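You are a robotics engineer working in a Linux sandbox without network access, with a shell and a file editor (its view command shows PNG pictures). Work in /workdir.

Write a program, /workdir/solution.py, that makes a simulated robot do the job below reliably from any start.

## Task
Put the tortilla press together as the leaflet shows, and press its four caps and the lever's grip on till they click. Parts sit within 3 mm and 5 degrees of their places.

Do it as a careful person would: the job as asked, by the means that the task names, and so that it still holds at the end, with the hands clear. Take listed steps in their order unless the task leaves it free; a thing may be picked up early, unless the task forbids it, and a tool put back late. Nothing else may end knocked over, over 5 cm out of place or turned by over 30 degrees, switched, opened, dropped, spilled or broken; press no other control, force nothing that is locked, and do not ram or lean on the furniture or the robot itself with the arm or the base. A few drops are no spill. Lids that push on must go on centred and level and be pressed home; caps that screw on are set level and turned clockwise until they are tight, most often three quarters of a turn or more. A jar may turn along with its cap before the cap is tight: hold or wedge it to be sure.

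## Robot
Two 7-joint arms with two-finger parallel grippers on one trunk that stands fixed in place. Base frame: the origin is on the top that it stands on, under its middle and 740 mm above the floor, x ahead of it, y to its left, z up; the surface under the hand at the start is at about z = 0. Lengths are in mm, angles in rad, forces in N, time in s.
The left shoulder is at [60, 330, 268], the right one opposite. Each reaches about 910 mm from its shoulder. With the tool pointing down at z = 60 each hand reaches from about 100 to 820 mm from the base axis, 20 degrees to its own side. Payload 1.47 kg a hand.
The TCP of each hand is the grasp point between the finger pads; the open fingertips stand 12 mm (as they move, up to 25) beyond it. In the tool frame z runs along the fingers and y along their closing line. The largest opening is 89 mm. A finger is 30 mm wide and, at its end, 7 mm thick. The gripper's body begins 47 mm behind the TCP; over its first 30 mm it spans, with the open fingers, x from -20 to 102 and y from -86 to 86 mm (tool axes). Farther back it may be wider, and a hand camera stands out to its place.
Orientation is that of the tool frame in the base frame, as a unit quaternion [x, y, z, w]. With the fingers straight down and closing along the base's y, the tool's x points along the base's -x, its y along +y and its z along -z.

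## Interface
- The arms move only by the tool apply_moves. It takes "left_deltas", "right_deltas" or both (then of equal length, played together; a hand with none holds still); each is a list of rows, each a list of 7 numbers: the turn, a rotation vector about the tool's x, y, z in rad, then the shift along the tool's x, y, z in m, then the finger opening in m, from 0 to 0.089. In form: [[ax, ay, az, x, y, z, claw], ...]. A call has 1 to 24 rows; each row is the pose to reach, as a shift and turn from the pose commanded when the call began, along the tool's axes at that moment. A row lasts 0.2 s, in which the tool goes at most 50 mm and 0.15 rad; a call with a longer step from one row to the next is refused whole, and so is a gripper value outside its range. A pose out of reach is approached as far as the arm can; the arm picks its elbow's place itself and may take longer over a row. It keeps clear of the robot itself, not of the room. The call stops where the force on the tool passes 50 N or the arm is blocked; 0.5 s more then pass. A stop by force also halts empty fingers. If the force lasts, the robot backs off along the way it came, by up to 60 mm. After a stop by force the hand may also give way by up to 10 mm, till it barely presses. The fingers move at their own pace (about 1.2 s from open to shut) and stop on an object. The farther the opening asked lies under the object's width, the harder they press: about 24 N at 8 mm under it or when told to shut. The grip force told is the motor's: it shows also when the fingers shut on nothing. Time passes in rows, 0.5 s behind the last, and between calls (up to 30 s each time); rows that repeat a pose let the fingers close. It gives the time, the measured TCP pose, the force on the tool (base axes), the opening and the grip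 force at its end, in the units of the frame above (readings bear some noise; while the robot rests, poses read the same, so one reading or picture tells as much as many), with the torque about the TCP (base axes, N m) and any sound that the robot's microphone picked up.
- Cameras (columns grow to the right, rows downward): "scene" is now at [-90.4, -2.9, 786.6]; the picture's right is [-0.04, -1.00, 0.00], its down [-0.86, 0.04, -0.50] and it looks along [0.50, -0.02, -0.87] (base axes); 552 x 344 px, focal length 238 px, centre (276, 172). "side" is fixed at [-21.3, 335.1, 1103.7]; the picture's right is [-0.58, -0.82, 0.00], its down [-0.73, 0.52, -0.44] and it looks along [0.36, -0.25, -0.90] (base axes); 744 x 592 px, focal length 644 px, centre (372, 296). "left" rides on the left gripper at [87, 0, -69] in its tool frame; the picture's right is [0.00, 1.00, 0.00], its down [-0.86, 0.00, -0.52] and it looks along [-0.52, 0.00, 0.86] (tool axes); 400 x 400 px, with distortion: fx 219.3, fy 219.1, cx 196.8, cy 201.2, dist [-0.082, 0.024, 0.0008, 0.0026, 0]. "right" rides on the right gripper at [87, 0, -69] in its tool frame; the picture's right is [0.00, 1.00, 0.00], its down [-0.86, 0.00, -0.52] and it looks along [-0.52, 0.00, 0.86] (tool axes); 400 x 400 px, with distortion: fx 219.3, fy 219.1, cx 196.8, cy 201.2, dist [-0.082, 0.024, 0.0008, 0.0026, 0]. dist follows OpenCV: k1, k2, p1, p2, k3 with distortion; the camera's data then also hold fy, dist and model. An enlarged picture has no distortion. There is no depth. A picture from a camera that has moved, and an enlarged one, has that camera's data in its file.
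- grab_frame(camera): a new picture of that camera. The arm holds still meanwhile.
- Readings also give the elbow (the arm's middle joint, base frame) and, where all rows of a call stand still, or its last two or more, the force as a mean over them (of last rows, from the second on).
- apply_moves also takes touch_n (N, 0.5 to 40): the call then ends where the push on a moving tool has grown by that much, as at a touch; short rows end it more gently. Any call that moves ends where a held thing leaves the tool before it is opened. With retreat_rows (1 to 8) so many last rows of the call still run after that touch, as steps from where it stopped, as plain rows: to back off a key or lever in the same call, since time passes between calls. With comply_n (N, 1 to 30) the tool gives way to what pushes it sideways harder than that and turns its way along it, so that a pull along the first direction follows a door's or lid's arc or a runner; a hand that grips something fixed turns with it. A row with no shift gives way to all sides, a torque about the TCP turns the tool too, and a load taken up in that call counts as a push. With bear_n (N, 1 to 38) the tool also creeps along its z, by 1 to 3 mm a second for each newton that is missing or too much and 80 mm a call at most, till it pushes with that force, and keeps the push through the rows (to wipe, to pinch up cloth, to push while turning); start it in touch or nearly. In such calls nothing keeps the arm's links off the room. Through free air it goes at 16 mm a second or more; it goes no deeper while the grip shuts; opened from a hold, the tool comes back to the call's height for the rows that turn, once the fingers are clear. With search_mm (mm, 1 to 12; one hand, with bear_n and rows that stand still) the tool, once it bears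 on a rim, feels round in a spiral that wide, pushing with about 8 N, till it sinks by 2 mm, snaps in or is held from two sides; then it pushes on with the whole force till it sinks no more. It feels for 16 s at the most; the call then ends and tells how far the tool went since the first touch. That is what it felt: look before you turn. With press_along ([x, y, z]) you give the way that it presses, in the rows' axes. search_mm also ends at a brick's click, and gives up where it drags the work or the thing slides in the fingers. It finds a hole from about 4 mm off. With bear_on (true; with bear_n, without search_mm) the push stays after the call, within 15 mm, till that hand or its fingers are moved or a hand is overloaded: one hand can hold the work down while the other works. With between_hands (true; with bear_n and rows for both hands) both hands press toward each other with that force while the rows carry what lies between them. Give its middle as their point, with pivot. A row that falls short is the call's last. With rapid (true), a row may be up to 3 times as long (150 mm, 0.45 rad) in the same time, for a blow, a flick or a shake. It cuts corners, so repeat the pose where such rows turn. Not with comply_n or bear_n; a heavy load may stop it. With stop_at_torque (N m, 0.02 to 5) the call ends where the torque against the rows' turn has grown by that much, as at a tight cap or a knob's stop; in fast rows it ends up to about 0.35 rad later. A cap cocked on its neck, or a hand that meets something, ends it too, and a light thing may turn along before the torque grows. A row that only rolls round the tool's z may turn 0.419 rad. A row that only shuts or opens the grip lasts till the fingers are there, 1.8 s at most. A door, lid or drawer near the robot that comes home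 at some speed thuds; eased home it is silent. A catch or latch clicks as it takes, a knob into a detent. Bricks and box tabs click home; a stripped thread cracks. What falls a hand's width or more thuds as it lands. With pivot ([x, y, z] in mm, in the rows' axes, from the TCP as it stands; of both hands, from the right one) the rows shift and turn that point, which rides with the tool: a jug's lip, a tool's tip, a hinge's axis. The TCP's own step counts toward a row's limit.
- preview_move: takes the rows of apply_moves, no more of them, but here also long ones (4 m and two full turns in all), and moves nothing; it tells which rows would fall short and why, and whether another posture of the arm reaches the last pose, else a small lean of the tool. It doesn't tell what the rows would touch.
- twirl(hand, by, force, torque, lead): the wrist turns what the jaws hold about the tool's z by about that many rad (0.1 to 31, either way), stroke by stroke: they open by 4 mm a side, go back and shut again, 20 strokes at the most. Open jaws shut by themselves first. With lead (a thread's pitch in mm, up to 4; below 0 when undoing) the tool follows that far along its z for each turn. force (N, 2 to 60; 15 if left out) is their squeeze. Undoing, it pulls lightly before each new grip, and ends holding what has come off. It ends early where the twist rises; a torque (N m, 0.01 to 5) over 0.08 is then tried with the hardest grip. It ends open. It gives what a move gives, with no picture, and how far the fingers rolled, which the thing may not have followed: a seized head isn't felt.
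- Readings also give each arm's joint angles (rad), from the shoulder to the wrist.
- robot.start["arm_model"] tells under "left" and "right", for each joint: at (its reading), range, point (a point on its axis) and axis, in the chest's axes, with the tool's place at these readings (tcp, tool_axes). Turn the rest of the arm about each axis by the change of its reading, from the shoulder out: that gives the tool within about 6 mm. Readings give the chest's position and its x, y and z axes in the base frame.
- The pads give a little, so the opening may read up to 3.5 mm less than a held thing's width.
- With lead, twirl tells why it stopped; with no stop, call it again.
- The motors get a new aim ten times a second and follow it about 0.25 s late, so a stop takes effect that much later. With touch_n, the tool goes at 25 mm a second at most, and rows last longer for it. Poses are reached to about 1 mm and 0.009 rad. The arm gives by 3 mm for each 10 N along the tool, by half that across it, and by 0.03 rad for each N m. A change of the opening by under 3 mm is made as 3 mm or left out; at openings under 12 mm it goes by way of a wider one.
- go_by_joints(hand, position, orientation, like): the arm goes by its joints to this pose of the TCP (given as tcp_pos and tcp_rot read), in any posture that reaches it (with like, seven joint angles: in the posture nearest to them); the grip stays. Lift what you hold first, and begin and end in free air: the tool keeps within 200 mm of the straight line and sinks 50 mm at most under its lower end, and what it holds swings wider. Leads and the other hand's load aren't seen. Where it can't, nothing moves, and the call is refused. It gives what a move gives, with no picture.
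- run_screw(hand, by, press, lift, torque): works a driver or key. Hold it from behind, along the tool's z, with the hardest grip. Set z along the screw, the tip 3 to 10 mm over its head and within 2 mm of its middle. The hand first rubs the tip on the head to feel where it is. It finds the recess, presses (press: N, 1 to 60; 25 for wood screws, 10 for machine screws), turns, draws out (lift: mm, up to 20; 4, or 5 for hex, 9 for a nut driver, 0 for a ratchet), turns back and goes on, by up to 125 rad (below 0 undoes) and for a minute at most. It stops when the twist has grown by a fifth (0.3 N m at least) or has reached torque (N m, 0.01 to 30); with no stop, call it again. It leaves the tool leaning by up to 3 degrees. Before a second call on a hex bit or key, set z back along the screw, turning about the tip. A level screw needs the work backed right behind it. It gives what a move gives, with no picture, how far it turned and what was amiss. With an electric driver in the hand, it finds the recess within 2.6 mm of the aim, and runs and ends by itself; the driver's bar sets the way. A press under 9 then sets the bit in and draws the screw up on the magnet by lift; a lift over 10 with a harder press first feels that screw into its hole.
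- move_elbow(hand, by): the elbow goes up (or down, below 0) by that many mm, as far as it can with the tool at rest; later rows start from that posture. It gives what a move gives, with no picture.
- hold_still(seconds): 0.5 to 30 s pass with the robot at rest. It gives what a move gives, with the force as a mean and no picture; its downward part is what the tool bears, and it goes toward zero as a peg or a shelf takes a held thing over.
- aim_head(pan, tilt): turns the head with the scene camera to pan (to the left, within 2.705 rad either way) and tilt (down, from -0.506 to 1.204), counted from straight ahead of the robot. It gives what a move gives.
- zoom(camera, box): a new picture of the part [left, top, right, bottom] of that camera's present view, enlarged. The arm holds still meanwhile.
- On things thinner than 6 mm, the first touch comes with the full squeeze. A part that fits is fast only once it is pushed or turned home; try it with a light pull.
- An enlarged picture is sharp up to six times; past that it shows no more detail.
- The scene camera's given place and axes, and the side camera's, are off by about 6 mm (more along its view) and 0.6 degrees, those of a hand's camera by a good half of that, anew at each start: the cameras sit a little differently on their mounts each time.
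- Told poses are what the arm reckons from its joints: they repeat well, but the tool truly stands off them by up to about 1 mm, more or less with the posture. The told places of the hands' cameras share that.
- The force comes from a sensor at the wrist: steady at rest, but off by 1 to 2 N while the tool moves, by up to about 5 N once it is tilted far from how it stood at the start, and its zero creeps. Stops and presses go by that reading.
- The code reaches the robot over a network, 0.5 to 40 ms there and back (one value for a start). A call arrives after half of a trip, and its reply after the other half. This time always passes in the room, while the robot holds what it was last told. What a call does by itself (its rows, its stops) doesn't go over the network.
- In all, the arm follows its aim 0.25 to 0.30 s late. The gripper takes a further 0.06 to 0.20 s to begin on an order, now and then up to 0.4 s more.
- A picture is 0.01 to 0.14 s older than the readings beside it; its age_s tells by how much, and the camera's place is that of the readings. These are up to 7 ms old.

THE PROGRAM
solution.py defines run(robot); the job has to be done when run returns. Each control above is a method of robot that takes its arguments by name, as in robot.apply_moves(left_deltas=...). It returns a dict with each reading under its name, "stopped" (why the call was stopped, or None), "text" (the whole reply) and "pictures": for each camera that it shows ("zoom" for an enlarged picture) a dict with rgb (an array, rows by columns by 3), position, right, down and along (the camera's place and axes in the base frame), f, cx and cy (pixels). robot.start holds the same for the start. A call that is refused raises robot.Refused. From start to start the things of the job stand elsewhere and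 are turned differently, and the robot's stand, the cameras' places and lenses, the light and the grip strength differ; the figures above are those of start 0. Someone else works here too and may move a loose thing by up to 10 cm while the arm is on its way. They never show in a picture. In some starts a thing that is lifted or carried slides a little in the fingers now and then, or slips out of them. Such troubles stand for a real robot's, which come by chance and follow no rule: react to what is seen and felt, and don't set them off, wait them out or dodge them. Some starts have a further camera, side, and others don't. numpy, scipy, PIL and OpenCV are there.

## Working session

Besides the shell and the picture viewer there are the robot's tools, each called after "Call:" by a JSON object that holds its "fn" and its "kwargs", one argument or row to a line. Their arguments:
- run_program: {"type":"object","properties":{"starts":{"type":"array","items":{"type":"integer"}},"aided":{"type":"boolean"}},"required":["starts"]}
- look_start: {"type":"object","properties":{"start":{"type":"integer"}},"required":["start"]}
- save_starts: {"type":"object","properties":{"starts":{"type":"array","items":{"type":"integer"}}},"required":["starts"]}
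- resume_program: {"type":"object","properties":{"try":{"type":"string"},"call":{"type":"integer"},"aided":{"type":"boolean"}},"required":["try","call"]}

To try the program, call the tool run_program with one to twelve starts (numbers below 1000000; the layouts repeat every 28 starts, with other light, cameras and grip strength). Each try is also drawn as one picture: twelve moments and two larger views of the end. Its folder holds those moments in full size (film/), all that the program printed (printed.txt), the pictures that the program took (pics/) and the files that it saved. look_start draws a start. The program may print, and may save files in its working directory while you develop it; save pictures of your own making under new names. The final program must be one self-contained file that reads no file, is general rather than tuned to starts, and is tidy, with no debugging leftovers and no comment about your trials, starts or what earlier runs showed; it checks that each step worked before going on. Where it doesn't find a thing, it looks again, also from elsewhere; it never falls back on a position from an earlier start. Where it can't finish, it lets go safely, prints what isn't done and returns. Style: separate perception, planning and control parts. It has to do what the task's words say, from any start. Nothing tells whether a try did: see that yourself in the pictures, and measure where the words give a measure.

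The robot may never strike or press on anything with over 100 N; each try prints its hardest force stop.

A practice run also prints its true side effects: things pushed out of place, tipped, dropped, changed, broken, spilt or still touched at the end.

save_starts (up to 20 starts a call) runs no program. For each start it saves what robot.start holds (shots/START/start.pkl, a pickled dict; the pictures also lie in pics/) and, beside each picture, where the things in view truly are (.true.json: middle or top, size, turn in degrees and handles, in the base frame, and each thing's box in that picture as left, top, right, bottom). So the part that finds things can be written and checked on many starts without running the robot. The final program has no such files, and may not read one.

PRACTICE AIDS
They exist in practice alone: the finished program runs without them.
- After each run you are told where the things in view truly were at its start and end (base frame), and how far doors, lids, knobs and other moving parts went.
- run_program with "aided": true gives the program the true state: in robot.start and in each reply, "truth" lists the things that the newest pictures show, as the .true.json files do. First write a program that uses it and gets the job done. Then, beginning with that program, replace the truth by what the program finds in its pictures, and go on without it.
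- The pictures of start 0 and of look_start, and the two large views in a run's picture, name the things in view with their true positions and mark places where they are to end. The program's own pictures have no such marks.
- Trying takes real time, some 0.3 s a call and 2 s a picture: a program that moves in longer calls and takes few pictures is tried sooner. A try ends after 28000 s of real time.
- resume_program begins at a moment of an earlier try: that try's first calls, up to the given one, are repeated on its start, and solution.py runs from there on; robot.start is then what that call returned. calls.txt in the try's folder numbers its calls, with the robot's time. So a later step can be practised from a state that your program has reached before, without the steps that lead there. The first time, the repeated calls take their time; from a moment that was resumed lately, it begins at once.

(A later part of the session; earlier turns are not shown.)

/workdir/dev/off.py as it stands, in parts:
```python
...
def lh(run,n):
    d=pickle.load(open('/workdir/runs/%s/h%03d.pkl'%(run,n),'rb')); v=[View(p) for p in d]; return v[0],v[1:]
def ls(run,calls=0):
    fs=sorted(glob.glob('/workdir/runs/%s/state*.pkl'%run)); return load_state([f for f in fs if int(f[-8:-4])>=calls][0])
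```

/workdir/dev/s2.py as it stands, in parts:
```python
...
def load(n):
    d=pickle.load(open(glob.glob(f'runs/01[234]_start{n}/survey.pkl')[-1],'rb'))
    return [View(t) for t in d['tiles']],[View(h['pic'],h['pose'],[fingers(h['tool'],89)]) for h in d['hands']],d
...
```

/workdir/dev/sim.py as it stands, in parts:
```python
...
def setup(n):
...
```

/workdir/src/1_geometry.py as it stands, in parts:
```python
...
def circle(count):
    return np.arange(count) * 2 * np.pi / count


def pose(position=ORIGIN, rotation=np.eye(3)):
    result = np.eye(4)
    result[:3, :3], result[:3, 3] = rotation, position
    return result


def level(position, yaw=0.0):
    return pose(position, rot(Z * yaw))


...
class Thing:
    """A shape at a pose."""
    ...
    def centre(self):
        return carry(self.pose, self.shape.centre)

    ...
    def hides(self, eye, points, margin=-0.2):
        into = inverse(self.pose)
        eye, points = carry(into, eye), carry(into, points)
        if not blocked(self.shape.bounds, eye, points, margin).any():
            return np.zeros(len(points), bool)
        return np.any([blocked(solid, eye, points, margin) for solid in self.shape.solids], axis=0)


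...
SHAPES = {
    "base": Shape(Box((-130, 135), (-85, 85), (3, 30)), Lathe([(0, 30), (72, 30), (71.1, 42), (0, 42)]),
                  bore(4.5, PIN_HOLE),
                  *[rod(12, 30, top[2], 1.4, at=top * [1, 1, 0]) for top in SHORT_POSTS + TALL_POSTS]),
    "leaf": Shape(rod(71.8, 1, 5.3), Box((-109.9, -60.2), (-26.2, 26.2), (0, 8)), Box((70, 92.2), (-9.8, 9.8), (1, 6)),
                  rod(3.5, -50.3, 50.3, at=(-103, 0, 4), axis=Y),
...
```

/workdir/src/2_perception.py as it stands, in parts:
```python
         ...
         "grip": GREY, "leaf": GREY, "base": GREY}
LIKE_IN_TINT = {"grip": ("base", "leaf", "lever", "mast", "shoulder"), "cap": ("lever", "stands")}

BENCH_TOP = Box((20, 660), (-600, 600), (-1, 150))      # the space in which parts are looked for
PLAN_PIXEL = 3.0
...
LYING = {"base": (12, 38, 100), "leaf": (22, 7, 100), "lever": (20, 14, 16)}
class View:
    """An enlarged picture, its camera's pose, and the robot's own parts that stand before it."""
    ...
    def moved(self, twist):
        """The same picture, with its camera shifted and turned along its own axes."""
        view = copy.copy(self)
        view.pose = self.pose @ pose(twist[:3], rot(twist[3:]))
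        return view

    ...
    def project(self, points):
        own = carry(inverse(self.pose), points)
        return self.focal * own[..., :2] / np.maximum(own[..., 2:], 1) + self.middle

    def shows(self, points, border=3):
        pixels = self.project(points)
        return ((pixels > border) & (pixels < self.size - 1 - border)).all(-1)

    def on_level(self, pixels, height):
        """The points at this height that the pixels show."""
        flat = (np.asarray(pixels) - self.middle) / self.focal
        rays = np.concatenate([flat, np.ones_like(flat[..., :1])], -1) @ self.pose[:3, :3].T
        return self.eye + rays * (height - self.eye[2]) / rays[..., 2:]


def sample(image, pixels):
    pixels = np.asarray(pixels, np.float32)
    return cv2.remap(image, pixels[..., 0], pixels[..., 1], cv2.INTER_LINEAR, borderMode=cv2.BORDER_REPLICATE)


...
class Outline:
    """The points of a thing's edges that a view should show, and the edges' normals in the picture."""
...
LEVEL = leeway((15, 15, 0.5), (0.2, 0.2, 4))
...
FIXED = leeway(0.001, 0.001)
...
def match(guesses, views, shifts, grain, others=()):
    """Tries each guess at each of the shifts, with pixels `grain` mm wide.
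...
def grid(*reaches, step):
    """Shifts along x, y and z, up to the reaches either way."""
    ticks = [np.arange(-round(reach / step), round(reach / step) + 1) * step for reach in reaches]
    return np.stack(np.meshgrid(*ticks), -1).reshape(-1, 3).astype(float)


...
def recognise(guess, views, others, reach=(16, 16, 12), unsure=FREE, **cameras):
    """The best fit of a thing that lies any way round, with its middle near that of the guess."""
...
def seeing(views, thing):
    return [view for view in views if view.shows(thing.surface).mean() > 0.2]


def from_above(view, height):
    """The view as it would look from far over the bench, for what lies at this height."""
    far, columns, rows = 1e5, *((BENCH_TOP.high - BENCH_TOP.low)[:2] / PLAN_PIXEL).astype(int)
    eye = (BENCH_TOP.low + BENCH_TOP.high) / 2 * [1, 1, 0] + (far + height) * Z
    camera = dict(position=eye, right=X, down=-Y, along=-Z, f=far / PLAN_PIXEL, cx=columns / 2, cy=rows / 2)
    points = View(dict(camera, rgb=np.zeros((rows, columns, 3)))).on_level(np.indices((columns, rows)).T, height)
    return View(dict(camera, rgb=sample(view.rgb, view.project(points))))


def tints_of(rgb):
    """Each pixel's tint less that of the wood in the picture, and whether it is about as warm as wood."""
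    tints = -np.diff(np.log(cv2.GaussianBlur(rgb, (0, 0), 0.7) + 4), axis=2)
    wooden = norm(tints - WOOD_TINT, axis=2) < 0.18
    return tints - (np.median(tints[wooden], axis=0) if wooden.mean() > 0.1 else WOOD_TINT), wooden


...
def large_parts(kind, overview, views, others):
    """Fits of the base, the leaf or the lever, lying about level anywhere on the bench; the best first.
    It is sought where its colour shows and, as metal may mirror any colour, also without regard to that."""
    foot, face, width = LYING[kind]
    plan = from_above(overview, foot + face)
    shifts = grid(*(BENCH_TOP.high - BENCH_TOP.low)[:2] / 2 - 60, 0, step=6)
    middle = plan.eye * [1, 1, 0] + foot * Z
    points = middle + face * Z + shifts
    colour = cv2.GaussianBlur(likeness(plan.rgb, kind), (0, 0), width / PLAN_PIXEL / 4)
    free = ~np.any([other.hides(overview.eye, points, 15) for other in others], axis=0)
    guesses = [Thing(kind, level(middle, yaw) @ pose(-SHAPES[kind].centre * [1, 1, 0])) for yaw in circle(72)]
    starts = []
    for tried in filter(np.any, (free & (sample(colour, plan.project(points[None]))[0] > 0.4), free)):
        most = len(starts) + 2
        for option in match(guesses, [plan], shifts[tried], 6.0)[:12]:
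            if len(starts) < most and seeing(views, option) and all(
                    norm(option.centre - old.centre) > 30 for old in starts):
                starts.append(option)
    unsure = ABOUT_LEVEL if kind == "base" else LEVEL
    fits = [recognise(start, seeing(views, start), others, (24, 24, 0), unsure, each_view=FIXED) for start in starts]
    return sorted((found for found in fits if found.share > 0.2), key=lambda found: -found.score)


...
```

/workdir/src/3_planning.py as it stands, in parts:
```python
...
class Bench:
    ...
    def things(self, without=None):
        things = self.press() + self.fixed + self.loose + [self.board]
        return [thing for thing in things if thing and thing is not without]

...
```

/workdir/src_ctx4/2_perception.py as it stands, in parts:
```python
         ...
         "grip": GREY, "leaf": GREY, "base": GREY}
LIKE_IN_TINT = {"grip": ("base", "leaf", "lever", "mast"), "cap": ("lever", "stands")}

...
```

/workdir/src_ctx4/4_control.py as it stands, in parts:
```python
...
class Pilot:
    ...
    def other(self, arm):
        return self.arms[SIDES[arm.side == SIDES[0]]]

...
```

```bash
cd /workdir && cat src/4_control.py src/5_scout.py
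```

```text
# ======================================================================================
# Control: the robot's calls, and getting about with them
# ======================================================================================

CAMERA_LEAN = rad(31.16)
HAND_FOCAL, HAND_MIDDLE, HAND_PIXELS, HAND_BARREL = 219.3, np.array([196.8, 201.2]), 400, -0.075
GIVE = 0.3      # mm that the arm gives along the tool for each newton


class Setback(Exception):
    """Something did not go as planned; the step may be tried again."""


class Link:
    """Calls the robot, keeps its latest readings, and counts the clicks and pops that it hears."""

    def __init__(self, robot):
        self.robot, self.readings, self.clicks, self.pops = robot, dict(robot.start), 0, 0

    def __call__(self, control, **arguments):
        try:
            reply = getattr(self.robot, control)(**arguments)
        except self.robot.Refused as refusal:
            raise Setback(f"{control} was refused: {refusal}") from refusal
        self.readings.update(reply)
        heard = str(reply.get("heard"))
        self.clicks += "snap" in heard or "click" in heard
        self.pops += "pop" in heard
        return reply


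class Head:
    """The camera on the robot's head."""

    def __init__(self, link):
        self.link, self.correction, self.calibrated = link, np.zeros(6), False

    def look(self):
        """A picture of the whole bench, and enlarged ones that together cover it."""
        self.link("aim_head", pan=0.0, tilt=1.1)
        whole = View(self.link("grab_frame", camera="scene")["pictures"]["scene"])
        tiles = []
        for x, y in itertools.product((190, 450), (-330, 0, 330)):
            pixels = whole.project(Box((x - 160, x + 160), (y - 195, y + 195), (0, 50)).surface(400))
            box = np.clip([pixels.min(0), pixels.max(0)], 0, whole.size).astype(int).ravel()
            tiles.append(View(self.link("zoom", camera="scene", box=box.tolist())["pictures"]["zoom"]))
        return whole.moved(self.correction), [tile.moved(self.correction) for tile in tiles]


class Arm:
    """One arm with its gripper and camera."""

    def __init__(self, link, side):
        self.link, self.side, self.model = link, side, Kinematics(link.readings, side)
        self.aim, self.claw = self.tool, WIDE_OPEN      # the pose and the opening last asked for
        self.held = None                                # the part between the fingers, in the tool's frame
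        self.mount, self.calibrated = pose(CAMERA_PLACE, rot(-Y * CAMERA_LEAN) @ rot(Z * np.pi / 2)), False

    def reading(self, name):
        return np.array(self.link.readings[f"{self.side}_{name}"], float)

    @property
    def tool(self):
        return pose(self.reading("tcp_pos"), Rotation.from_quat(self.reading("tcp_rot")).as_matrix())

    @property
    def joints(self):
        return self.reading("joint angles")

    @property
    def opening(self):
        return float(np.clip(self.reading("grip_width"), 0, WIDE_OPEN))

    def holds(self):
        return self.held is not None and -4.5 < self.opening - held_width(self.held) < 2.5

    def is_at(self, target, mm, turn):
        return norm(twist_between(self.tool, target, ORIGIN) / np.repeat([mm, turn], 3)) < 1

    def rows(self, target, step, rests=0):
        change = inverse(self.aim) @ target
        turn, shift = rotvec(change[:3, :3]), change[:3, 3]
        count = int(np.clip(np.ceil(max(norm(shift) / step, norm(turn) / 0.12)), 1, 24 - rests))
        shares = np.minimum(np.arange(1, count + rests + 1) / count, 1)
        return {f"{self.side}_deltas": [[*map(float, np.r_[share * turn, share * shift / 1000]), self.claw / 1000]
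                                        for share in shares]}

    def reaches(self, target):
        """Whether the arm can go straight to the target from here."""
        return "fall short" not in self.link("preview_move", **self.rows(target, 30))["text"]

    def move(self, target, step=30, rests=0, loaded=False, **options):
        """Goes straight to the target, by at most `step` mm a row; tells why it was stopped, if it was."""
        stopped = self.link("apply_moves", **self.rows(target, step, rests), **options).get("stopped")
        if stopped:
            way, gone = (end[:3, 3] - self.aim[:3, 3] for end in (target, self.tool))
            target = between(self.aim, target, gone @ way / max(way @ way, 1e-6))
        self.aim = target if (loaded and not stopped) or self.is_at(target, 2.0, 0.025) else self.tool
        return stopped

    def glide(self, target, step=30, **options):
        """Goes straight through free air."""
        for _ in range(2):
            stopped = self.move(target, step, **options)
            if stopped:
                break
            if self.is_at(target, 4, 0.05):
                return
        raise Setback(f"the {self.side} arm did not get through ({stopped or 'out of reach'})")

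    def settle(self, target):
        """Goes carefully to a target close by, and corrects the pose once if it is off."""
        self.glide(target, 5, rests=1, touch_n=8)
        error = target[:3, 3] - self.tool[:3, 3]
        if norm(error[:2]) > 0.8:
            self.move(shifted(self.aim, 0.8 * error), rests=1)

    def feel_along(self, shift, step=2, force=5):
        """Goes on by the shift till it touches something; tells whether it did."""
        return bool(self.move(shifted(self.aim, shift), step, touch_n=force))

    def bear(self, direction, most, zero):
        """Presses ever harder till something clicks or the force is reached, giving way to the sides."""
        clicks = self.link.clicks
        for _ in range(16):
            force = self.reading("force") - zero
            push = -force @ direction
            note("bear", force, self.tool[2, 3])
            if self.link.clicks > clicks or push > most - 1.5:
                break
            deeper = GIVE * np.clip(most - push, 3, 6) * direction
            if self.move(shifted(self.aim, deeper + 0.4 * GIVE * (force + push * direction)), rests=2, loaded=True):
                break

    def sweep(self, joints, target=None, splits=2):
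        """Goes by the joints to this posture, in halves if the robot will not go all the way at once."""
        target = self.model.forward(joints)[0] if target is None else target
        quaternion = Rotation.from_matrix(target[:3, :3]).as_quat()
        try:
            reply = self.link("go_by_joints", hand=self.side, position=target[:3, 3].tolist(),
                              orientation=quaternion.tolist(), like=joints.tolist())
        except Setback:
            if not splits:
                raise
            self.sweep((self.joints + joints) / 2, None, splits - 1)
            self.sweep(joints, target, splits - 1)
            return
        self.aim = target if self.is_at(target, 2.0, 0.025) else self.tool
        if reply.get("stopped"):
            raise Setback(f"the {self.side} arm was stopped on its way ({reply['stopped']})")

    def grip(self, opening):
        opening = float(np.clip(opening, 0, WIDE_OPEN))
        if opening != self.claw:
            self.claw = opening
            self.move(self.aim)

    def look(self, points):
        """An enlarged picture of the points from where the hand is."""
        self.link("hold_still", seconds=0.5)
        tool = self.tool
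        own = carry(inverse(tool @ self.mount), points)
        flat = own[:, :2] / np.maximum(own[:, 2:], 20)
        pixels = HAND_MIDDLE + HAND_FOCAL * flat * (1 + HAND_BARREL * np.minimum((flat ** 2).sum(1, keepdims=True), 1))
        low, high = np.clip([pixels.min(0), pixels.max(0)], 0, HAND_PIXELS)
        half = int(np.clip((high - low).max() / 2, 34, HAND_PIXELS / 2 - 1))
        middle = np.clip((low + high) / 2, half, HAND_PIXELS - half).astype(int)
        reply = self.link("zoom", camera=self.side, box=np.r_[middle - half, middle + half].tolist())
        return View(reply["pictures"]["zoom"], tool @ self.mount, [fingers(tool, self.opening)])


class Pilot:
    """Takes the arms about the bench, one at a time, while the other is parked."""

    def __init__(self, link, bench):
        self.bench, self.arms = bench, {side: Arm(link, side) for side in SIDES}

    def other(self, arm):
        return self.arms[SIDES[arm.side == SIDES[0]]]

    def clearance(self, arm, without=None):
        return Clearance(self.bench, arm, parked(self.other(arm)), without)

    def park(self, *arms):
        for arm in arms or sorted(self.arms.values(), key=lambda arm: self.route(arm, parked(arm).tool) is None):
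            if not arm.is_at(parked(arm).tool, 20, 0.2):
                self.go_past(arm, parked(arm).tool)

    def travel(self, arm, goal):
        self.park(self.other(arm))
        self.go_past(arm, goal)

    def route(self, arm, goal):
        return plan_route(Clearance(self.bench, arm, self.other(arm)), arm, goal)

    def go_past(self, arm, goal):
        """Takes the arm to the goal, past the other one as that stands."""
        route = self.route(arm, goal)
        if route is None:
            raise Setback(f"there is no free way for the {arm.side} arm")
        start, end, stops = route
        if start is not arm.aim:
            arm.glide(start, 20)
        for joints in stops[:-1]:
            arm.sweep(joints)
        arm.sweep(stops[-1], end)
        if end is not goal:
            if not arm.reaches(goal):
                raise Setback(f"the {arm.side} arm cannot get down to the place")
            arm.glide(goal, touch_n=10)
# ======================================================================================
# Finding things with the robot's cameras
# ======================================================================================

PATCH = Shape(Box((-110, 110), (-130, 130), (0, 1)))
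PATCHES = [(180, -340), (180, 340), (150, -100), (150, 100), (500, -90), (500, 110), (440, -330), (420, 330),
           (330, -80), (330, 100)]


def note(*words):
    pass


def about(points, margin):
    """The points, and others that lie the margin away from them."""
    return (points[::3, None] + margin * np.array([X, Y, -X, -Y])).reshape(-1, 3)


class Scout:
    """Keeps the bench's model up to date."""

    def __init__(self, link, bench, pilot):
        self.head, self.bench, self.pilot = Head(link), bench, pilot
        self.doubted = []       # places at which a close look did not find what a survey had seen
        self.patches = {Thing("bench", level([x, y, 10]), PATCH): [] for x, y in PATCHES}       # each with its last view

    def views_of(self, arm, thing, count, margin, elevations=(66, 48), taken=(), wanted=None):
        """Pictures of the thing from several sides."""
        self.pilot.park(self.pilot.other(arm))
        arm.grip(WIDE_OPEN)
        options = plan_viewpoints(self.pilot.clearance(arm, thing), thing, elevations)
        views, rays = [], [unit(thing.centre - view.eye) for view in taken]
        for _ in range(min(count + 4, len(options))):
            option = next_viewpoint(options, rays, arm.tool, wanted)
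            options = [other for other in options if other is not option]
            with contextlib.suppress(Setback):
                self.pilot.travel(arm, option.tool)
                views.append(arm.look(about(thing.surface, margin)))
                rays.append(option.ray)
            if len(views) == count:
                return views
        raise Setback(f"the {arm.side} camera cannot get at the {thing.kind}")

    def find_furniture(self, overview, views):
        board = find_board(overview, views)
        leaflet = find_leaflet(overview, board.thing)
        note("furniture", board, leaflet)
        self.bench.board = board.thing
        self.bench.fixed = [Thing("stands", board.thing.pose), leaflet.thing]

    def find_base(self, overview, views):
        found = find_large("base", overview, views, self.bench.fixed)
        note("base", found)
        if found.share < 0.2:
            raise Setback("the base is not to be seen")
        return found.thing

    def calibrate_hand(self, arm):
        """Finds how the arm's camera sits on its mount, and the base's pose, from pictures of the base."""
        base = self.bench.base
        views = self.views_of(arm, base, 4, 20, (72,))
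        views += self.views_of(arm, base, 2, 20, (46,), views)
        start = match([base.at(turned(base.pose, Z * turn, base.centre)) for turn in rad(np.arange(-4, 5, 2))],
                      views, grid(27, 27, 0, step=3), 3.0)[0]
        found = fit(start, views, leeway((10, 10, 1), (1, 1, 5)), (), (10, 8, 6, 4, 3, 2, *FINE), all_views=MOUNT_LEEWAY)
        offset = found.offsets.mean(0)
        note("calibrate", found, offset, [round(agreement(found.thing, [view])[0], 2) for view in found.views])
        if min(agreement(found.thing, [view])[0] for view in found.views) < 0.28:
            raise Setback("the base is not where it seemed to be")
        arm.mount, arm.calibrated = arm.mount @ pose(offset[:3], rot(offset[3:])), True
        self.bench.base = found.thing

    def calibrate(self):
        """Finds the base, and by it how the three cameras sit."""
        overview, views = self.head.look()
        self.find_furniture(overview, views)
        seen = self.find_base(overview, views).pose
        self.bench.base = Thing("base", level([*seen[:2, 3], BOARD_TOP], np.arctan2(seen[1, 0], seen[0, 0])))
        for arm in self.pilot.arms.values():
            self.calibrate_hand(arm)
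        self.pilot.park()
        overview, views = self.head.look()
        change = self.bench.base.pose @ inverse(self.find_base(overview, views).pose)
        correction = twist_between(np.eye(4), inverse(overview.pose) @ change @ overview.pose, ORIGIN)
        note("head", correction)
        if norm(correction[:3]) > 40 or norm(correction[3:]) > rad(3):
            raise Setback("the base has moved")
        self.head.correction, self.head.calibrated = correction, True
        overview, views = overview.moved(correction), [view.moved(correction) for view in views]
        self.find_furniture(overview, views)
        return overview, views

    def follow_base(self, overview, views):
        """Checks that the base stands where it stood, and finds it again if not."""
        base, *parts = self.bench.press()
        found = track(base, seeing(views, base), LEVEL, parts + self.bench.loose, grid(8, 8, 0, step=1), each_view=FIXED)
        note("follow base", found, found.thing.centre - base.centre)
        if found.share < 0.35:
            seen = self.find_base(overview, views)
            found = best_of([found, track(seen, seeing(views, seen), ABOUT_LEVEL, parts, grid(3, 3, 0, step=1))])
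        if norm(found.thing.surface - base.surface, axis=1).max() > 2:
            self.bench.base = found.thing
            self.calibrate_hand(self.nearest_arm(found.thing.centre))
            self.pilot.park()

    def survey(self, wanted):
        """Finds the wanted numbers of loose parts: from the head, and with the hands where some are missing."""
        self.pilot.park()
        if self.head.calibrated:
            overview, views = self.head.look()
            self.follow_base(overview, views)
        else:
            overview, views = self.calibrate()
        known = self.bench.loose
        self.bench.loose = [thing for thing in known if self.bench.is_on_press(thing)]
        for kind in LARGE:
            if wanted[kind] and all(thing.kind != kind for thing in self.bench.loose):
                others = self.bench.fixed + self.bench.press()
                found = best_of([find_large(kind, overview, views, others)] + [
                    track(old, seeing(views, old), FREE, others, grid(4, 4, 0, step=1))
                    for old in known if old.kind == kind and seeing(views, old)])
                note("large", found)
                self.bench.loose += [found.thing] if found.thing else []
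        missing = self.collect(views, wanted)
        for patch in self.patches:
            if missing:
                missing = self.collect(self.patch_views(patch), wanted)
        if missing:
            self.doubted.clear()

    def nearest_arm(self, place):
        """Of the empty-handed arms, the one on the place's side."""
        free = [arm for arm in self.pilot.arms.values() if not arm.held]
        return min(free, key=lambda arm: norm(parked(arm).tool[:3, 3] - place))

    def patch_views(self, patch):
        """A picture of a stretch of the bench, from another side than the last one; none if it is out of reach."""
        with contextlib.suppress(Setback):
            arm = self.nearest_arm(patch.centre)
            self.patches[patch] = self.views_of(arm, patch, 1, 50, (75, 55), self.patches[patch])
            return self.patches[patch]
        return []

    def is_doubted(self, place):
        return not self.bench.is_within(place) or any(norm(place - old) < 25 for old in self.doubted)

    def collect(self, views, wanted):
        """Adds the small parts that the views show to the bench; tells how many are still missing.
        The grip has no telling colour, so a close look has to bear it out."""
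        def missing(kind):
            return max(0, wanted[kind] - sum(thing.kind == kind for thing in self.bench.loose))

        for kind in SMALL:
            finds = small_parts(kind, views, lambda: self.bench.things() + [MAST_FOOT], self.is_doubted)
            while missing(kind) and (found := next(finds, None)):
                self.bench.loose.append(found.thing)
                if kind == "grip":
                    with contextlib.suppress(Setback):
                        self.examine(self.nearest_arm(found.thing.centre), found.thing)
        return sum(map(missing, SMALL))

    def views_from_both_ways(self, arm, thing, way):
        """Two pictures that look down along and against a level direction."""
        views = []
        for sense in (1, -1):
            views += self.views_of(arm, thing, 1, 26, taken=views, wanted=unit(sense * way * [1, 1, 0] - Z))
        return views

    def inspect(self, arm, guess):
        """The best fit of a loose part in pictures from close by. The lever's height shows only from its sides,
        and which end of a lying part is open only from its ends."""
        others = self.bench.things(guess)
        if guess.kind == "lever":
            views = self.views_from_both_ways(arm, guess, 0.5 * guess.pose[:3, 1])
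        else:
            views = self.views_of(arm, guess, 2, 26)
        found = recognise(guess, views, others, (24, 24, 24) if guess.kind in LARGE else (20, 20, 15))
        note("examine", found)
        if guess.kind in ("cap", "grip") and abs(found.thing.axis[2]) < 0.6 and found.share > 0.3:
            views += self.views_from_both_ways(arm, guess, found.thing.axis)
            found = recognise(found.thing, views, others, (4, 4, 4))
            note("examine ends", found)
        return found

    def examine(self, arm, guess):
        """Puts a close look's finding in the place of the guess, and gives it; or else drops the guess."""
        found = NOTHING
        for looker in (arm, self.pilot.other(arm)):
            with contextlib.suppress(Setback):
                found = found if found.thing or looker.held else self.inspect(looker, guess)
        self.bench.loose.remove(guess)
        if found.share < (0.33 if guess.kind in LARGE else 0.45):
            self.doubted.append(guess.centre)
            raise Setback(f"the {guess.kind} is not to be seen where it seemed to be")
        self.bench.loose.append(found.thing)
        return found
```

```bash
cd /workdir && cat src/6_job.py; cat dev/s7.py; cat dev/off.py
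```

```text
# ======================================================================================
# The job
# ======================================================================================

# anchor: the step whose part carries the seat (else the base does); seat: the part's place on the anchor.
# Heights over the seat: entry, where the part begins to go in; drop, where it is planned to be let go;
# floor, which the fingers stay over. lean: how far the hand may lean there, in degrees.
# push: the most force to press the part home with; clicks: whether it clicks when it is home.
Step = collections.namedtuple("Step", "name kind anchor seat entry drop floor lean push clicks")
# spot: a frame on the face to be pressed, z up; slack: how much higher the face may lie.
Push = collections.namedtuple("Push", "spot slack force")
CAP_DEPTH = 8.7


def cap_steps(posts, name):
    return [Step(f"cap {number} on the {name} posts", "cap", None, top - CAP_DEPTH * Z, CAP_DEPTH, 0, 0, 35, 43, True)
            for number, top in enumerate(posts, 1)]


STEPS = [
    Step("thickness pin", "pin", None, PIN_HOLE - 13 * Z, 13, 7.2, 25, 20, 12, False),
    Step("leaf", "leaf", None, 44 * Z, 22, 0, 6, 20, 0, False),
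    *cap_steps(SHORT_POSTS, "short"),
    Step("wear block", "block", "leaf", 17 * Z, 12, 0, 1, 20, 0, False),
    Step("lever", "lever", None, np.array([110.0, 0, 73]), 22, 0, 0, 20, 0, False),
    *cap_steps(TALL_POSTS, "tall"),
    Step("grip", "grip", "lever", LEVER_PEG, 18, 0, 6, 35, 43, True),
]
# A push on the grip would prise the lever's axle up against its caps, so the other hand holds the lever down.
BRACE, BRACE_PUSH = np.array([-25.0, 0, 13]), 31
PRISED = STEPS[5:8]
ROUNDS = 20         # of looking and acting, for one step
PRESSES = 3         # for one part that does not click
HOVER = 14.0        # the gap under a held part when it is lined up
NUDGES = [(0, 0), (0, 0), (1.4, 0), (-1.4, 0), (0, 1.2), (0, -1.2)]     # along the tool's x and y, try by try


class Hands:
    """Picks parts up, puts them in or down, and presses them home."""

    def __init__(self, bench, pilot):
        self.bench, self.pilot = bench, pilot
        self.barred = []        # tool poses at which an arm has failed

    def go_near(self, arm, work, shift, past=False):
        """Takes the hand to the shift from a pose to work at: past the other arm, or once that is parked."""
        try:
            (self.pilot.go_past if past else self.pilot.travel)(arm, shifted(work, shift))
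            if not arm.reaches(work):
                raise Setback(f"the {arm.side} arm cannot reach the place")
        except Setback:
            if not arm.held or arm.holds():
                self.barred.append((arm.side, work))
            raise

    def pick(self, transfer, part):
        arm, out = self.pilot.arms[transfer.side], outward(transfer.pick)
        arm.grip(transfer.opening)
        self.go_near(arm, transfer.pick, 55 * out)
        found = track(transfer.part, [arm.look(about(part.surface, 12))], leeway((2, 2, 0.2), 0.3),
                      self.bench.things(part), grid(8, 8, 0, step=0.8))
        note("before pick", found, found.thing.centre - part.centre)
        if found.share < 0.3 or norm(found.thing.centre - part.centre) > 3.5:
            raise Setback(f"the {part.kind} has moved")
        target = found.thing.pose @ inverse(transfer.part.pose) @ transfer.pick
        arm.settle(shifted(target, 30 * out))
        if arm.feel_along((target[:3, 3] - arm.tool[:3, 3]) @ out * out, 4, 6):
            arm.move(shifted(arm.aim, out))
        if arm.is_at(target, 3, 0.05):
            arm.grip(held_width(part.at(inverse(target) @ found.thing.pose)) - 10)
            held = part.at(inverse(arm.tool) @ found.thing.pose)
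            arm.held = held.at(shifted(held.pose, -Y * held.centre[1]))
            self.bench.loose.remove(part)
        note("picked", arm.opening, twist_between(target, arm.tool, ORIGIN))
        if not arm.holds():
            self.barred.append((arm.side, transfer.pick))
            raise Setback(f"the fingers did not get hold of the {part.kind}")
        arm.glide(shifted(arm.aim, 40 * out), 10)
        return arm

    def look_at_hold(self, arm, seat):
        """Finds how the held part sits in the hand now; gives the picture, which shows the seat too."""
        if not arm.holds():
            raise Setback(f"the {arm.held.kind} has slipped out")
        part = arm.held.at(arm.tool @ arm.held.pose)
        view = arm.look(about(np.r_[part.surface, part.at(seat).surface], 35))
        found = find_in_hand(arm.held, arm.tool, view, self.bench.things())
        held = arm.held.at(inverse(arm.tool) @ found.thing.pose)
        note("hold", found, twist_between(arm.held.pose, held.pose, held.shape.centre))
        if found.share > 0.3:
            arm.held = held
        return view

    def lower(self, arm, target, up, entry):
        """Lines the hand up over the target and goes down till it touches; gives the height left, or None."""
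        arm.settle(shifted(target, (entry + 4) * up))
        for force in (5, 11):
            touched = arm.feel_along(((target[:3, 3] - arm.tool[:3, 3]) @ up - 6) * up, 2, force)
            height = (arm.tool[:3, 3] - target[:3, 3]) @ up
            note("lowered", touched, height, arm.reading("force"))
            if not arm.holds():
                raise Setback(f"the {arm.held.kind} has slipped out")
            if not touched or height < 3 or not entry:
                break
        return height if touched else None

    def let_go(self, arm, frame=None):
        """Opens the fingers and backs away; the part is taken to stay at the frame, or where it is."""
        part = arm.held.at(arm.tool @ arm.held.pose if frame is None else frame)
        arm.grip(held_width(arm.held) + RELEASE)
        arm.held = None
        self.bench.loose.append(part)
        arm.glide(shifted(arm.aim, 40 * outward(arm.aim)), 10)
        return part

    def insert(self, arm, step, anchor, place):
        """Puts the held part on its seat, and gives it; or gives None and keeps it, if it will not go in."""
        self.go_near(arm, place, (step.entry - step.drop + HOVER) * Z)
        for nudge in NUDGES:
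            view = self.look_at_hold(arm, anchor.pose @ pose(step.seat))
            others = self.bench.things() + [arm.held.at(arm.tool @ arm.held.pose)]
            found = track(anchor, [view], leeway((3, 3, 0.1), (0.05, 0.05, 0.3)), others, grid(5, 5, 0, step=0.8),
                          each_view=FIXED)
            note("anchor", found, found.thing.centre - anchor.centre)
            if found.share < 0.25:
                raise Setback("the press is not where it was")
            seat = found.thing.pose @ pose(step.seat)
            target, up = lined_up(arm.aim, arm.held, seat), seat[:3, 2]
            target = shifted(target, np.cross(up, np.cross(target[:3, :2] @ nudge, up)))
            rest = max(0.0, seat[2, 3] + step.floor - fingers(target, arm.opening).surface[:, 2].min())
            if rest > step.entry - 4 or not arm.is_at(target, 100, 0.3):
                return None
            height = self.lower(arm, target, up, step.entry if rest < 3 else step.entry)
            if height is not None and height < rest + min(5.0, (step.entry - rest) / 2):
                return self.let_go(arm, target @ arm.held.pose)
            arm.glide(shifted(arm.aim, (step.entry + HOVER - (height or -6)) * up), 5)
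        return None

    def set_down(self, arm, place):
        """Leaves the held part on the bench, with the hand about at the place."""
        frame = place @ arm.held.pose
        self.go_near(arm, place, 30 * Z)
        self.look_at_hold(arm, frame)
        self.lower(arm, lined_up(arm.aim, arm.held, frame), Z, 0)
        return self.let_go(arm)

    def put_away(self, arm):
        """Leaves the held part on any free spot."""
        part = arm.held.at(arm.tool @ arm.held.pose)
        clearance = self.pilot.clearance(arm)
        for goals in resting_goals(self.bench, [clearance], part):
            place = plan_placing(clearance, arm.held, [frame for goal in goals for frame in goal.poses], self.barred)
            if place is not None:
                return self.set_down(arm, place)
        raise Setback(f"there is no place to put the {part.kind} down")

    def press(self, pushes):
        """Presses with the tips of the shut fingers. Where there are two pushes, the first lasts through the second."""
        arms, spots, up = list(self.pilot.arms.values()), [push.spot for push in pushes], pushes[-1].spot[:3, 2]
        plan = next(filter(None, (plan_presses(self.bench, arms, spots, self.barred, lean)
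                                  for lean in rad([0, 18, 30]))), None)
        if plan is None:
            raise Setback("the hands cannot get at the place to press")
        for number, (arm, target) in enumerate(plan):
            arm.grip(0)
            if len(plan) > 1 or not arm.is_at(shifted(target, 40 * up), 30, 0.15):
                self.go_near(arm, target, 40 * up, past=number > 0)
        for (arm, target), push in zip(plan, pushes):
            arm.settle(shifted(target, push.slack * up))
            zero = arm.reading("force")
            touched = arm.feel_along(-(push.slack + 5) * up, 2, 3)
            note("touch", touched, (arm.tool[:3, 3] - target[:3, 3]) @ up)
            if not touched:
                break
            arm.bear(-up, push.force, zero)
        for arm, target in plan[::-1]:
            arm.glide(shifted(target, 35 * up), 8)
        for arm, _ in plan[1:]:
            self.pilot.park(arm)

    def back_off(self):
        """After a setback: opens fingers that have lost their part, and lifts hands that are low."""
        for arm in self.pilot.arms.values():
            if arm.held and not arm.holds():
                arm.held = None
                arm.grip(arm.opening + RELEASE)
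            if arm.tool[2, 3] < 180:
                arm.move(shifted(arm.aim, 45 * (Z if arm.held else outward(arm.aim))), 10)


class Job:
    """Puts the press together, one step after the other."""

    def __init__(self, robot):
        self.link, self.bench = Link(robot), Bench()
        self.pilot = Pilot(self.link, self.bench)
        self.scout, self.hands = Scout(self.link, self.bench, self.pilot), Hands(self.bench, self.pilot)
        self.surveyed, self.faults, self.trouble = False, {}, "it does not sit as it should"
        self.arm = self.pilot.arms["right"]                         # the arm that worked last
        self.clicked, self.presses = set(), collections.Counter()   # by step, since its part was picked up

    def holder(self):
        return next((arm for arm in self.pilot.arms.values() if arm.held), None)

    def open_steps(self):
        return [step for step in STEPS if step.name not in self.bench.fitted]

    def wanted(self):
        """How many parts of each kind should lie loose."""
        kinds = collections.Counter(step.kind for step in self.open_steps())
        return kinds - collections.Counter(arm.held.kind for arm in self.pilot.arms.values() if arm.held)

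    def anchor(self, step):
        return self.bench.on_base(self.bench.fitted[step.anchor]) if step.anchor else self.bench.base

    def seat(self, step):
        return self.anchor(step).pose @ pose(step.seat)

    def goal(self, step):
        seat = self.seat(step)
        turns = circle(12 if step.kind in ROUND else 2 if step.kind == "block" else 1)
        frames = [shifted(seat, step.drop * Z) @ level(ORIGIN, turn) for turn in turns]
        return Goal(frames, seat[2, 3] + step.floor, rad(step.lean))

    def clearances(self, part):
        return [self.pilot.clearance(arm, part) for arm in (self.arm, self.pilot.other(self.arm))]

    def neighbours(self, part, within):
        """The small parts near this one, the nearest first."""
        gaps = {thing: gap_between(thing, part) for thing in self.bench.loose
                if thing is not part and thing.kind not in LARGE}
        return sorted((thing for thing in gaps if gaps[thing] < within), key=gaps.get)

    def plan_straight(self, step, part):
        return plan_transfer(self.clearances(part), part, [self.goal(step)], self.hands.barred)

    def plan_next(self, step, part):
        """The part to take next, how, and whether it then goes to its seat. A part that cannot go straight there
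        is first stood on a free spot; one that cannot be taken at all is first rid of a neighbour."""
        transfer = self.plan_straight(step, part)
        if transfer:
            return part, transfer, True
        for taken in [part, *self.neighbours(part, 50)]:
            transfer = plan_move(self.bench, self.clearances(taken), taken, self.hands.barred)
            if transfer:
                return taken, transfer, False
        return None, None, False

    def fetch(self, step, part):
        for neighbour in self.neighbours(part, 30):
            self.scout.examine(self.arm, neighbour)
        taken, transfer, straight = self.plan_next(step, part)
        note("plan", taken, transfer, straight)
        if not transfer:
            self.hands.barred.clear()
            raise Setback(f"there is no way to take the {part.kind}")
        self.clicked.discard(step.name)
        self.presses[step.name] = 0
        self.arm = self.hands.pick(transfer, taken)
        if straight:
            self.deliver(self.arm, step, transfer.place)
        else:
            self.hands.set_down(self.arm, transfer.place)

    def deliver(self, arm, step, place=None):
        """Puts the held part on its seat, or else down again."""
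        if place is None and arm.held.kind == step.kind:
            place = plan_placing(self.pilot.clearance(arm), arm.held, self.goal(step).poses, self.hands.barred)
        clicks = self.link.clicks
        part = None if place is None else self.hands.insert(arm, step, self.anchor(step), place)
        if part is None:
            self.hands.put_away(arm)
        elif self.link.clicks > clicks:
            self.clicked.add(step.name)
        elif step.push:
            self.press(step, part)

    def press(self, step, part):
        pushes = [Push(part.pose @ pose(Z * part.shape.high[2]), step.entry + 2, step.push)]
        if step.anchor == "lever":
            pushes.insert(0, Push(self.anchor(step).pose @ pose(BRACE), 8, BRACE_PUSH))
        clicks = self.link.clicks
        try:
            self.hands.press(pushes)
            self.presses[step.name] += 1
        finally:
            if self.link.clicks > clicks:
                self.clicked.add(step.name)

    def check(self, step, found):
        """Notes the part as fitted if it sits as it should; tells whether it lies over its seat at least."""
        part, anchor = found.thing, self.anchor(step)
        if misfit(part, self.seat(step))[0] > 8:
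            return False
        seen = fit(anchor, found.views, leeway((3, 3, 0.5), (0.1, 0.1, 0.5)), self.bench.things(), each_view=FIXED)
        seat = (seen.thing if seen.share > 0.3 else anchor).pose @ pose(step.seat)
        aside, over, turn = misfit(part, seat)
        shift, presses = carry(inverse(seat), part.centre) - part.shape.centre, self.presses[step.name]
        home = not step.clicks or step.name in self.clicked or (presses >= 2 and over < 0.5)
        note("check", seen, aside, over, np.degrees(turn), home, shift)
        if aside < 3 and abs(over) < 2.5 and turn < rad(4.5) and (home or presses >= PRESSES):
            if not home:
                self.faults[step.name] = "it did not click"
            self.bench.loose.remove(part)
            frame = inverse(self.bench.base.pose) @ self.seat(step) @ pose(shift * [1, 1, 0])
            self.bench.fitted[step.name] = part.at(frame)
        return aside < 4 and -2.5 < over < step.entry - 2 and turn < rad(15)

    def advance(self, step):
        """Looks at how things stand, and does the next thing that the step needs."""
        if not self.surveyed:
            self.hands.back_off()
            self.scout.survey(self.wanted())
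            self.surveyed = True
        if self.holder():
            self.arm = self.holder()
            return self.deliver(self.arm, step)
        guesses = [thing for thing in self.bench.loose if thing.kind == step.kind]
        if not guesses:
            raise Setback(f"the {step.kind} is not to be seen")
        guess = min(guesses, key=lambda thing: norm(thing.centre - self.seat(step)[:3, 3]))
        if misfit(guess, self.seat(step))[0] > 8:
            transfer = self.plan_straight(step, guess)
            self.arm = self.pilot.arms[transfer.side if transfer else SIDES[bool(guess.centre[1] < 0)]]
        found = self.scout.examine(self.arm, guess)
        over_seat = self.check(step, found)
        if step.name in self.bench.fitted:
            return None
        if over_seat and step.push and self.presses[step.name] < PRESSES:
            return self.press(step, found.thing)
        return self.fetch(step, found.thing)

    def reopen(self, step):
        """Takes a step as not done, so that its part is looked at again."""
        if step.name in self.bench.fitted:
            self.bench.loose.append(self.bench.on_base(self.bench.fitted.pop(step.name)))
        self.clicked.discard(step.name)
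        self.presses[step.name] = 0

    def withdraw(self):
        """Leaves the hands empty and clear of the work."""
        for _ in range(3):
            with contextlib.suppress(Setback):
                self.hands.back_off()
                if self.holder():
                    self.hands.put_away(self.holder())
                self.pilot.park()
                return

    def work(self):
        rounds = collections.Counter()
        while self.open_steps() and rounds[self.open_steps()[0].name] < ROUNDS:
            step, pops = self.open_steps()[0], self.link.pops
            rounds[step.name] += 1
            note("STEP", step.name)
            try:
                self.advance(step)
            except Setback as setback:
                note("SETBACK", setback)
                self.surveyed, self.trouble = False, setback
            if self.link.pops > pops:
                for loosened in PRISED:
                    self.reopen(loosened)

    def do(self):
        self.work()
        self.withdraw()
        for step in self.open_steps():
            self.faults[step.name] = self.trouble if step is self.open_steps()[0] else "not begun"
        print("; ".join(f"Not done: {name} ({why})" for name, why in self.faults.items()) or "The press is put together.")


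def run(robot):
    Job(robot).do()
# head survey test on all saved head pictures of dev runs: large and small parts against the truth table
exec(open("/workdir/dev/off.py").read())
cv2.setNumThreads(1)
for run in sys.argv[2:]:
    n=int(run.split('start')[1]); truth=setup(n%28).bench; job=ls(run); b=job.bench
    ov,views=lh(run,2); c=pickle.load(open(sorted(glob.glob('/workdir/runs/%s/state*.pkl'%run))[0],'rb'))['head']
    ov,views=ov.moved(c),[v.moved(c) for v in views]
    b.loose=[]; b.fitted={}; out=[]; t0=time.time()
    err=lambda f:min(norm((f.thing.centre-t.centre)) for t in truth.loose if t.kind==f.thing.kind)
    for k in LARGE:
        if 'L' in sys.argv[1]:
            fs=large_parts(k,ov,views,b.things()[:-1]); out.append(k+' '+' '.join('%.0fmm/%.2f'%(err(f),f.share) for f in fs))
    b.loose=[t for t in truth.loose if t.kind in LARGE]
    for k in SMALL:
        if 'S' in sys.argv[1]:
            o=[]
            for f in itertools.islice(small_parts(k,views,lambda:b.things()+[MAST_FOOT,*SHOULDERS],lambda p:not b.is_within(p)),6 if k=='cap' else 3):
                o.append(('%.2f' if err(f)<25 else '(%.2f@%%d,%%d)'%f.share)%(f.share if err(f)<25 else tuple(f.thing.centre[:2]))); b.loose.append(f.thing)
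            out.append(k+' '+' '.join(o))
    print(run[4:],' | '.join(out),'%.0fs'%(time.time()-t0),flush=True)
exec(open('/workdir/dev/sim.py').read().split("if __na"+"me__")[0])
def lv(run,n):
    d=pickle.load(open('/workdir/runs/%s/v%03d.pkl'%(run.split('/')[-1],n),'rb')); return View(d['pic'],d['pose'],[fingers(d['tool'],d['opening'])])
def lh(run,n):
    d=pickle.load(open('/workdir/runs/%s/h%03d.pkl'%(run,n),'rb')); v=[View(p) for p in d]; return v[0],v[1:]
def ls(run,calls=0):
    fs=sorted(glob.glob('/workdir/runs/%s/state*.pkl'%run)); return load_state([f for f in fs if int(f[-8:-4])>=calls][0])
```

```bash
cd /workdir && cp -r src src_ctx5 && export OMP_NUM_THREADS=1 OPENBLAS_NUM_THREADS=1 && cat > dev/d1.py <<'EOF'
exec(open("/workdir/dev/off.py").read())
run='022_start73'; n=73
truth=setup(n%28).bench; job=ls(run); b=job.bench
ov,views=lh(run,2); c=pickle.load(open(sorted(glob.glob('/workdir/runs/%s/state*.pkl'%run))[0],'rb'))['head']
ov,views=ov.moved(c),[v.moved(c) for v in views]
b.loose=[]; b.fitted={}
leaf=[t for t in truth.loose if t.kind=='leaf'][0]
print(leaf.centre, leaf.pose[:3,3], [round(v.shows(leaf.surface).mean(),2) for v in views])
others=b.things()[:-1]
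kind='leaf'
foot, face, width = LYING[kind]
plan = from_above(ov, foot + face)
shifts = grid(*(BENCH_TOP.high - BENCH_TOP.low)[:2] / 2 - 60, 0, step=6)
middle = plan.eye * [1, 1, 0] + foot * Z
points = middle + face * Z + shifts
free = ~np.any([other.hides(ov.eye, points, 15) for other in others], axis=0)
guesses = [Thing(kind, level(middle, yaw) @ pose(-SHAPES[kind].centre * [1, 1, 0])) for yaw in circle(72)]
for o in match(guesses,[plan],shifts[free],6.0)[:20]: print(o.centre.round(), np.degrees(np.arctan2(o.pose[1,0],o.pose[0,0])).round())
f=recognise(leaf,seeing(views,leaf),others,(24,24,0),LEVEL,each_view=FIXED); print(f.share,f.thing.centre)
img=plan.rgb.copy()
o=Outline(leaf,plan)
big=cv2.resize(img,None,fx=2,fy=2)
for p in o.pixels: cv2.circle(big,tuple((p*2+0.5).astype(int)),0,(255,0,0))
t=seeing(views,leaf)[0]; im2=t.rgb.copy()
for p in Outline(f.thing,t).pixels: cv2.circle(im2,tuple(p.astype(int)),0,(255,0,0))
H=max(big.shape[0],im2.shape[0]); pad=lambda a:np.pad(a,((0,H-a.shape[0]),(0,0),(0,0)))
cv2.imwrite('dev/v.png',np.hstack([pad(big),pad(im2)])[...,::-1].clip(0,255).astype(np.uint8))
EOF
python dev/d1.py
```

```text
[332. 327.  31.] [340.85 327.    22.2 ] [np.float64(0.0), np.float64(0.03), np.float64(0.77), np.float64(0.0), np.float64(0.0), np.float64(0.52)]
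[484. 270.  31.] 90.0
[484. 270.  31.] 95.0
[472. 504.  31.] -100.0
[472. 504.  31.] -95.0
[484. 270.  31.] 85.0
[472. 504.  31.] -105.0
[472. 510.  31.] -90.0
[484. 270.  31.] 100.0
[484. 270.  31.] 105.0
[478. 264.  31.] 110.0
[472. 486.  31.] 80.0
[472. 528.  31.] -85.0
[472. 510.  31.] -110.0
[334. 324.  31.] 0.0
[466. 492.  31.] 75.0
[454. 306.  31.] -70.0
[334. 324.  31.] 5.0
[466. 492.  31.] 70.0
[352. 324.  31.] 175.0
[334. 324.  31.] -5.0
0.4930907342424511 [332.52 326.13  30.81]
```

View /workdir/dev/v.png

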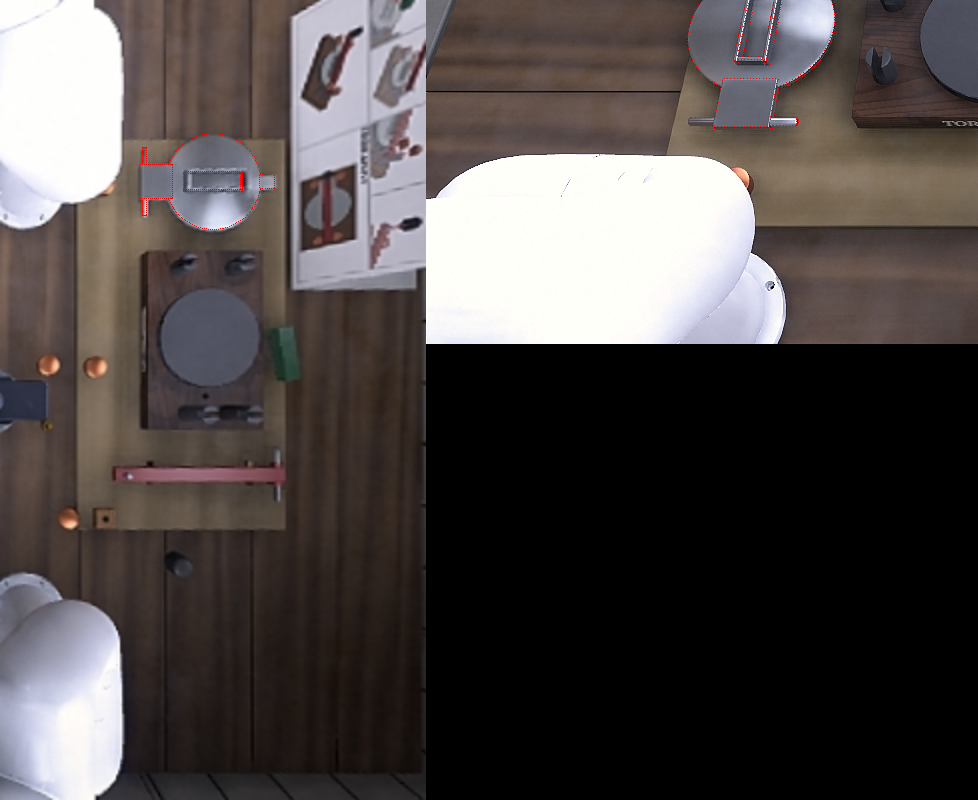

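```bash
cd /workdir && export OMP_NUM_THREADS=1 OPENBLAS_NUM_THREADS=1 && python - <<'EOF'
import re
p='src/2_perception.py'; s=open(p).read()
a=s.index('def from_above'); b=s.index('def tints_of')
s=s[:a]+'''def from_above(view, height, others=()):
    """The view as it would look from far over the bench, for what lies at this height; the others are painted out."""
    far, columns, rows = 1e5, *((BENCH_TOP.high - BENCH_TOP.low)[:2] / PLAN_PIXEL).astype(int)
    eye = (BENCH_TOP.low + BENCH_TOP.high) / 2 * [1, 1, 0] + (far + height) * Z
    camera = dict(position=eye, right=X, down=-Y, along=-Z, f=far / PLAN_PIXEL, cx=columns / 2, cy=rows / 2)
    points = View(dict(camera, rgb=np.zeros((rows, columns, 3)))).on_level(np.indices((columns, rows)).T, height)
    beyond = (view.eye + 1.2 * (points - view.eye)).reshape(-1, 3)
    hidden = sum((other.hides(view.eye, beyond, 6) for other in others), np.zeros(len(beyond))) > 0
    rgb = sample(view.rgb, view.project(points)).astype(np.uint8)
    return View(dict(camera, rgb=cv2.inpaint(rgb, hidden.reshape(rows, -1).astype(np.uint8), 3, cv2.INPAINT_TELEA)))


'''+s[b:]
s=s.replace('plan = from_above(overview, foot + face)\n','plan = from_above(overview, foot + face, others)\n')
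s=s.replace('"lever", "mast", "shoulder")','"lever", "mast")')
s=s.replace('''    fits = [recognise(start, seeing(views, start), others, (24, 24, 0), unsure, each_view=FIXED) for start in starts]
    return sorted((found for found in fits if found.share > 0.2), key=lambda found: -found.score)
''','''    fits = [recognise(start, seeing(views, start), others, (24, 24, 0), unsure, each_view=FIXED) for start in starts]
    return [found for found in fits if found.share > 0.2]
''')
open(p,'w').write(s)
EOF
ls -d runs/*/h002.pkl | cut -d/ -f2 | tr '\n' ' '; R=$(ls -d runs/*/h002.pkl | cut -d/ -f2); timeout 550 python dev/s7.py L $R 2>&1 | tail -30
```

```text
014_start8 018_start12 018_start2 019_start6 020_start2 020_start6 021_start0 021_start1 022_start65 022_start68 022_start70 022_start73 022_start75 022_start78 start8 leaf 2mm/0.47 | lever 2mm/0.41 66mm/0.26 8s
start12 leaf 1mm/0.49 | lever 2mm/0.33 5s
start2 leaf 2mm/0.43 | lever 0mm/0.60 6s
start6 leaf 1mm/0.49 | lever 1mm/0.69 783mm/0.26 6s
start2 leaf 2mm/0.44 | lever 1mm/0.58 6s
start6 leaf 1mm/0.51 | lever 1mm/0.69 781mm/0.26 7s
start0 leaf 1mm/0.48 | lever 1mm/0.41 61mm/0.23 8s
start1 leaf 1mm/0.50 | lever 1mm/0.39 363mm/0.25 6s
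start65 leaf 2mm/0.51 | lever 2mm/0.78 763mm/0.28 7s
start68 leaf 2mm/0.49 | lever 1mm/0.29 5s
start70 leaf 2mm/0.50 | lever 1mm/0.36 5s
start73 leaf 1mm/0.49 | lever 1mm/0.41 9s
start75 leaf 1mm/0.46 | lever 1mm/0.37 53mm/0.23 11s
start78 leaf 2mm/0.48 | lever 1mm/0.29 56mm/0.26 7s
```

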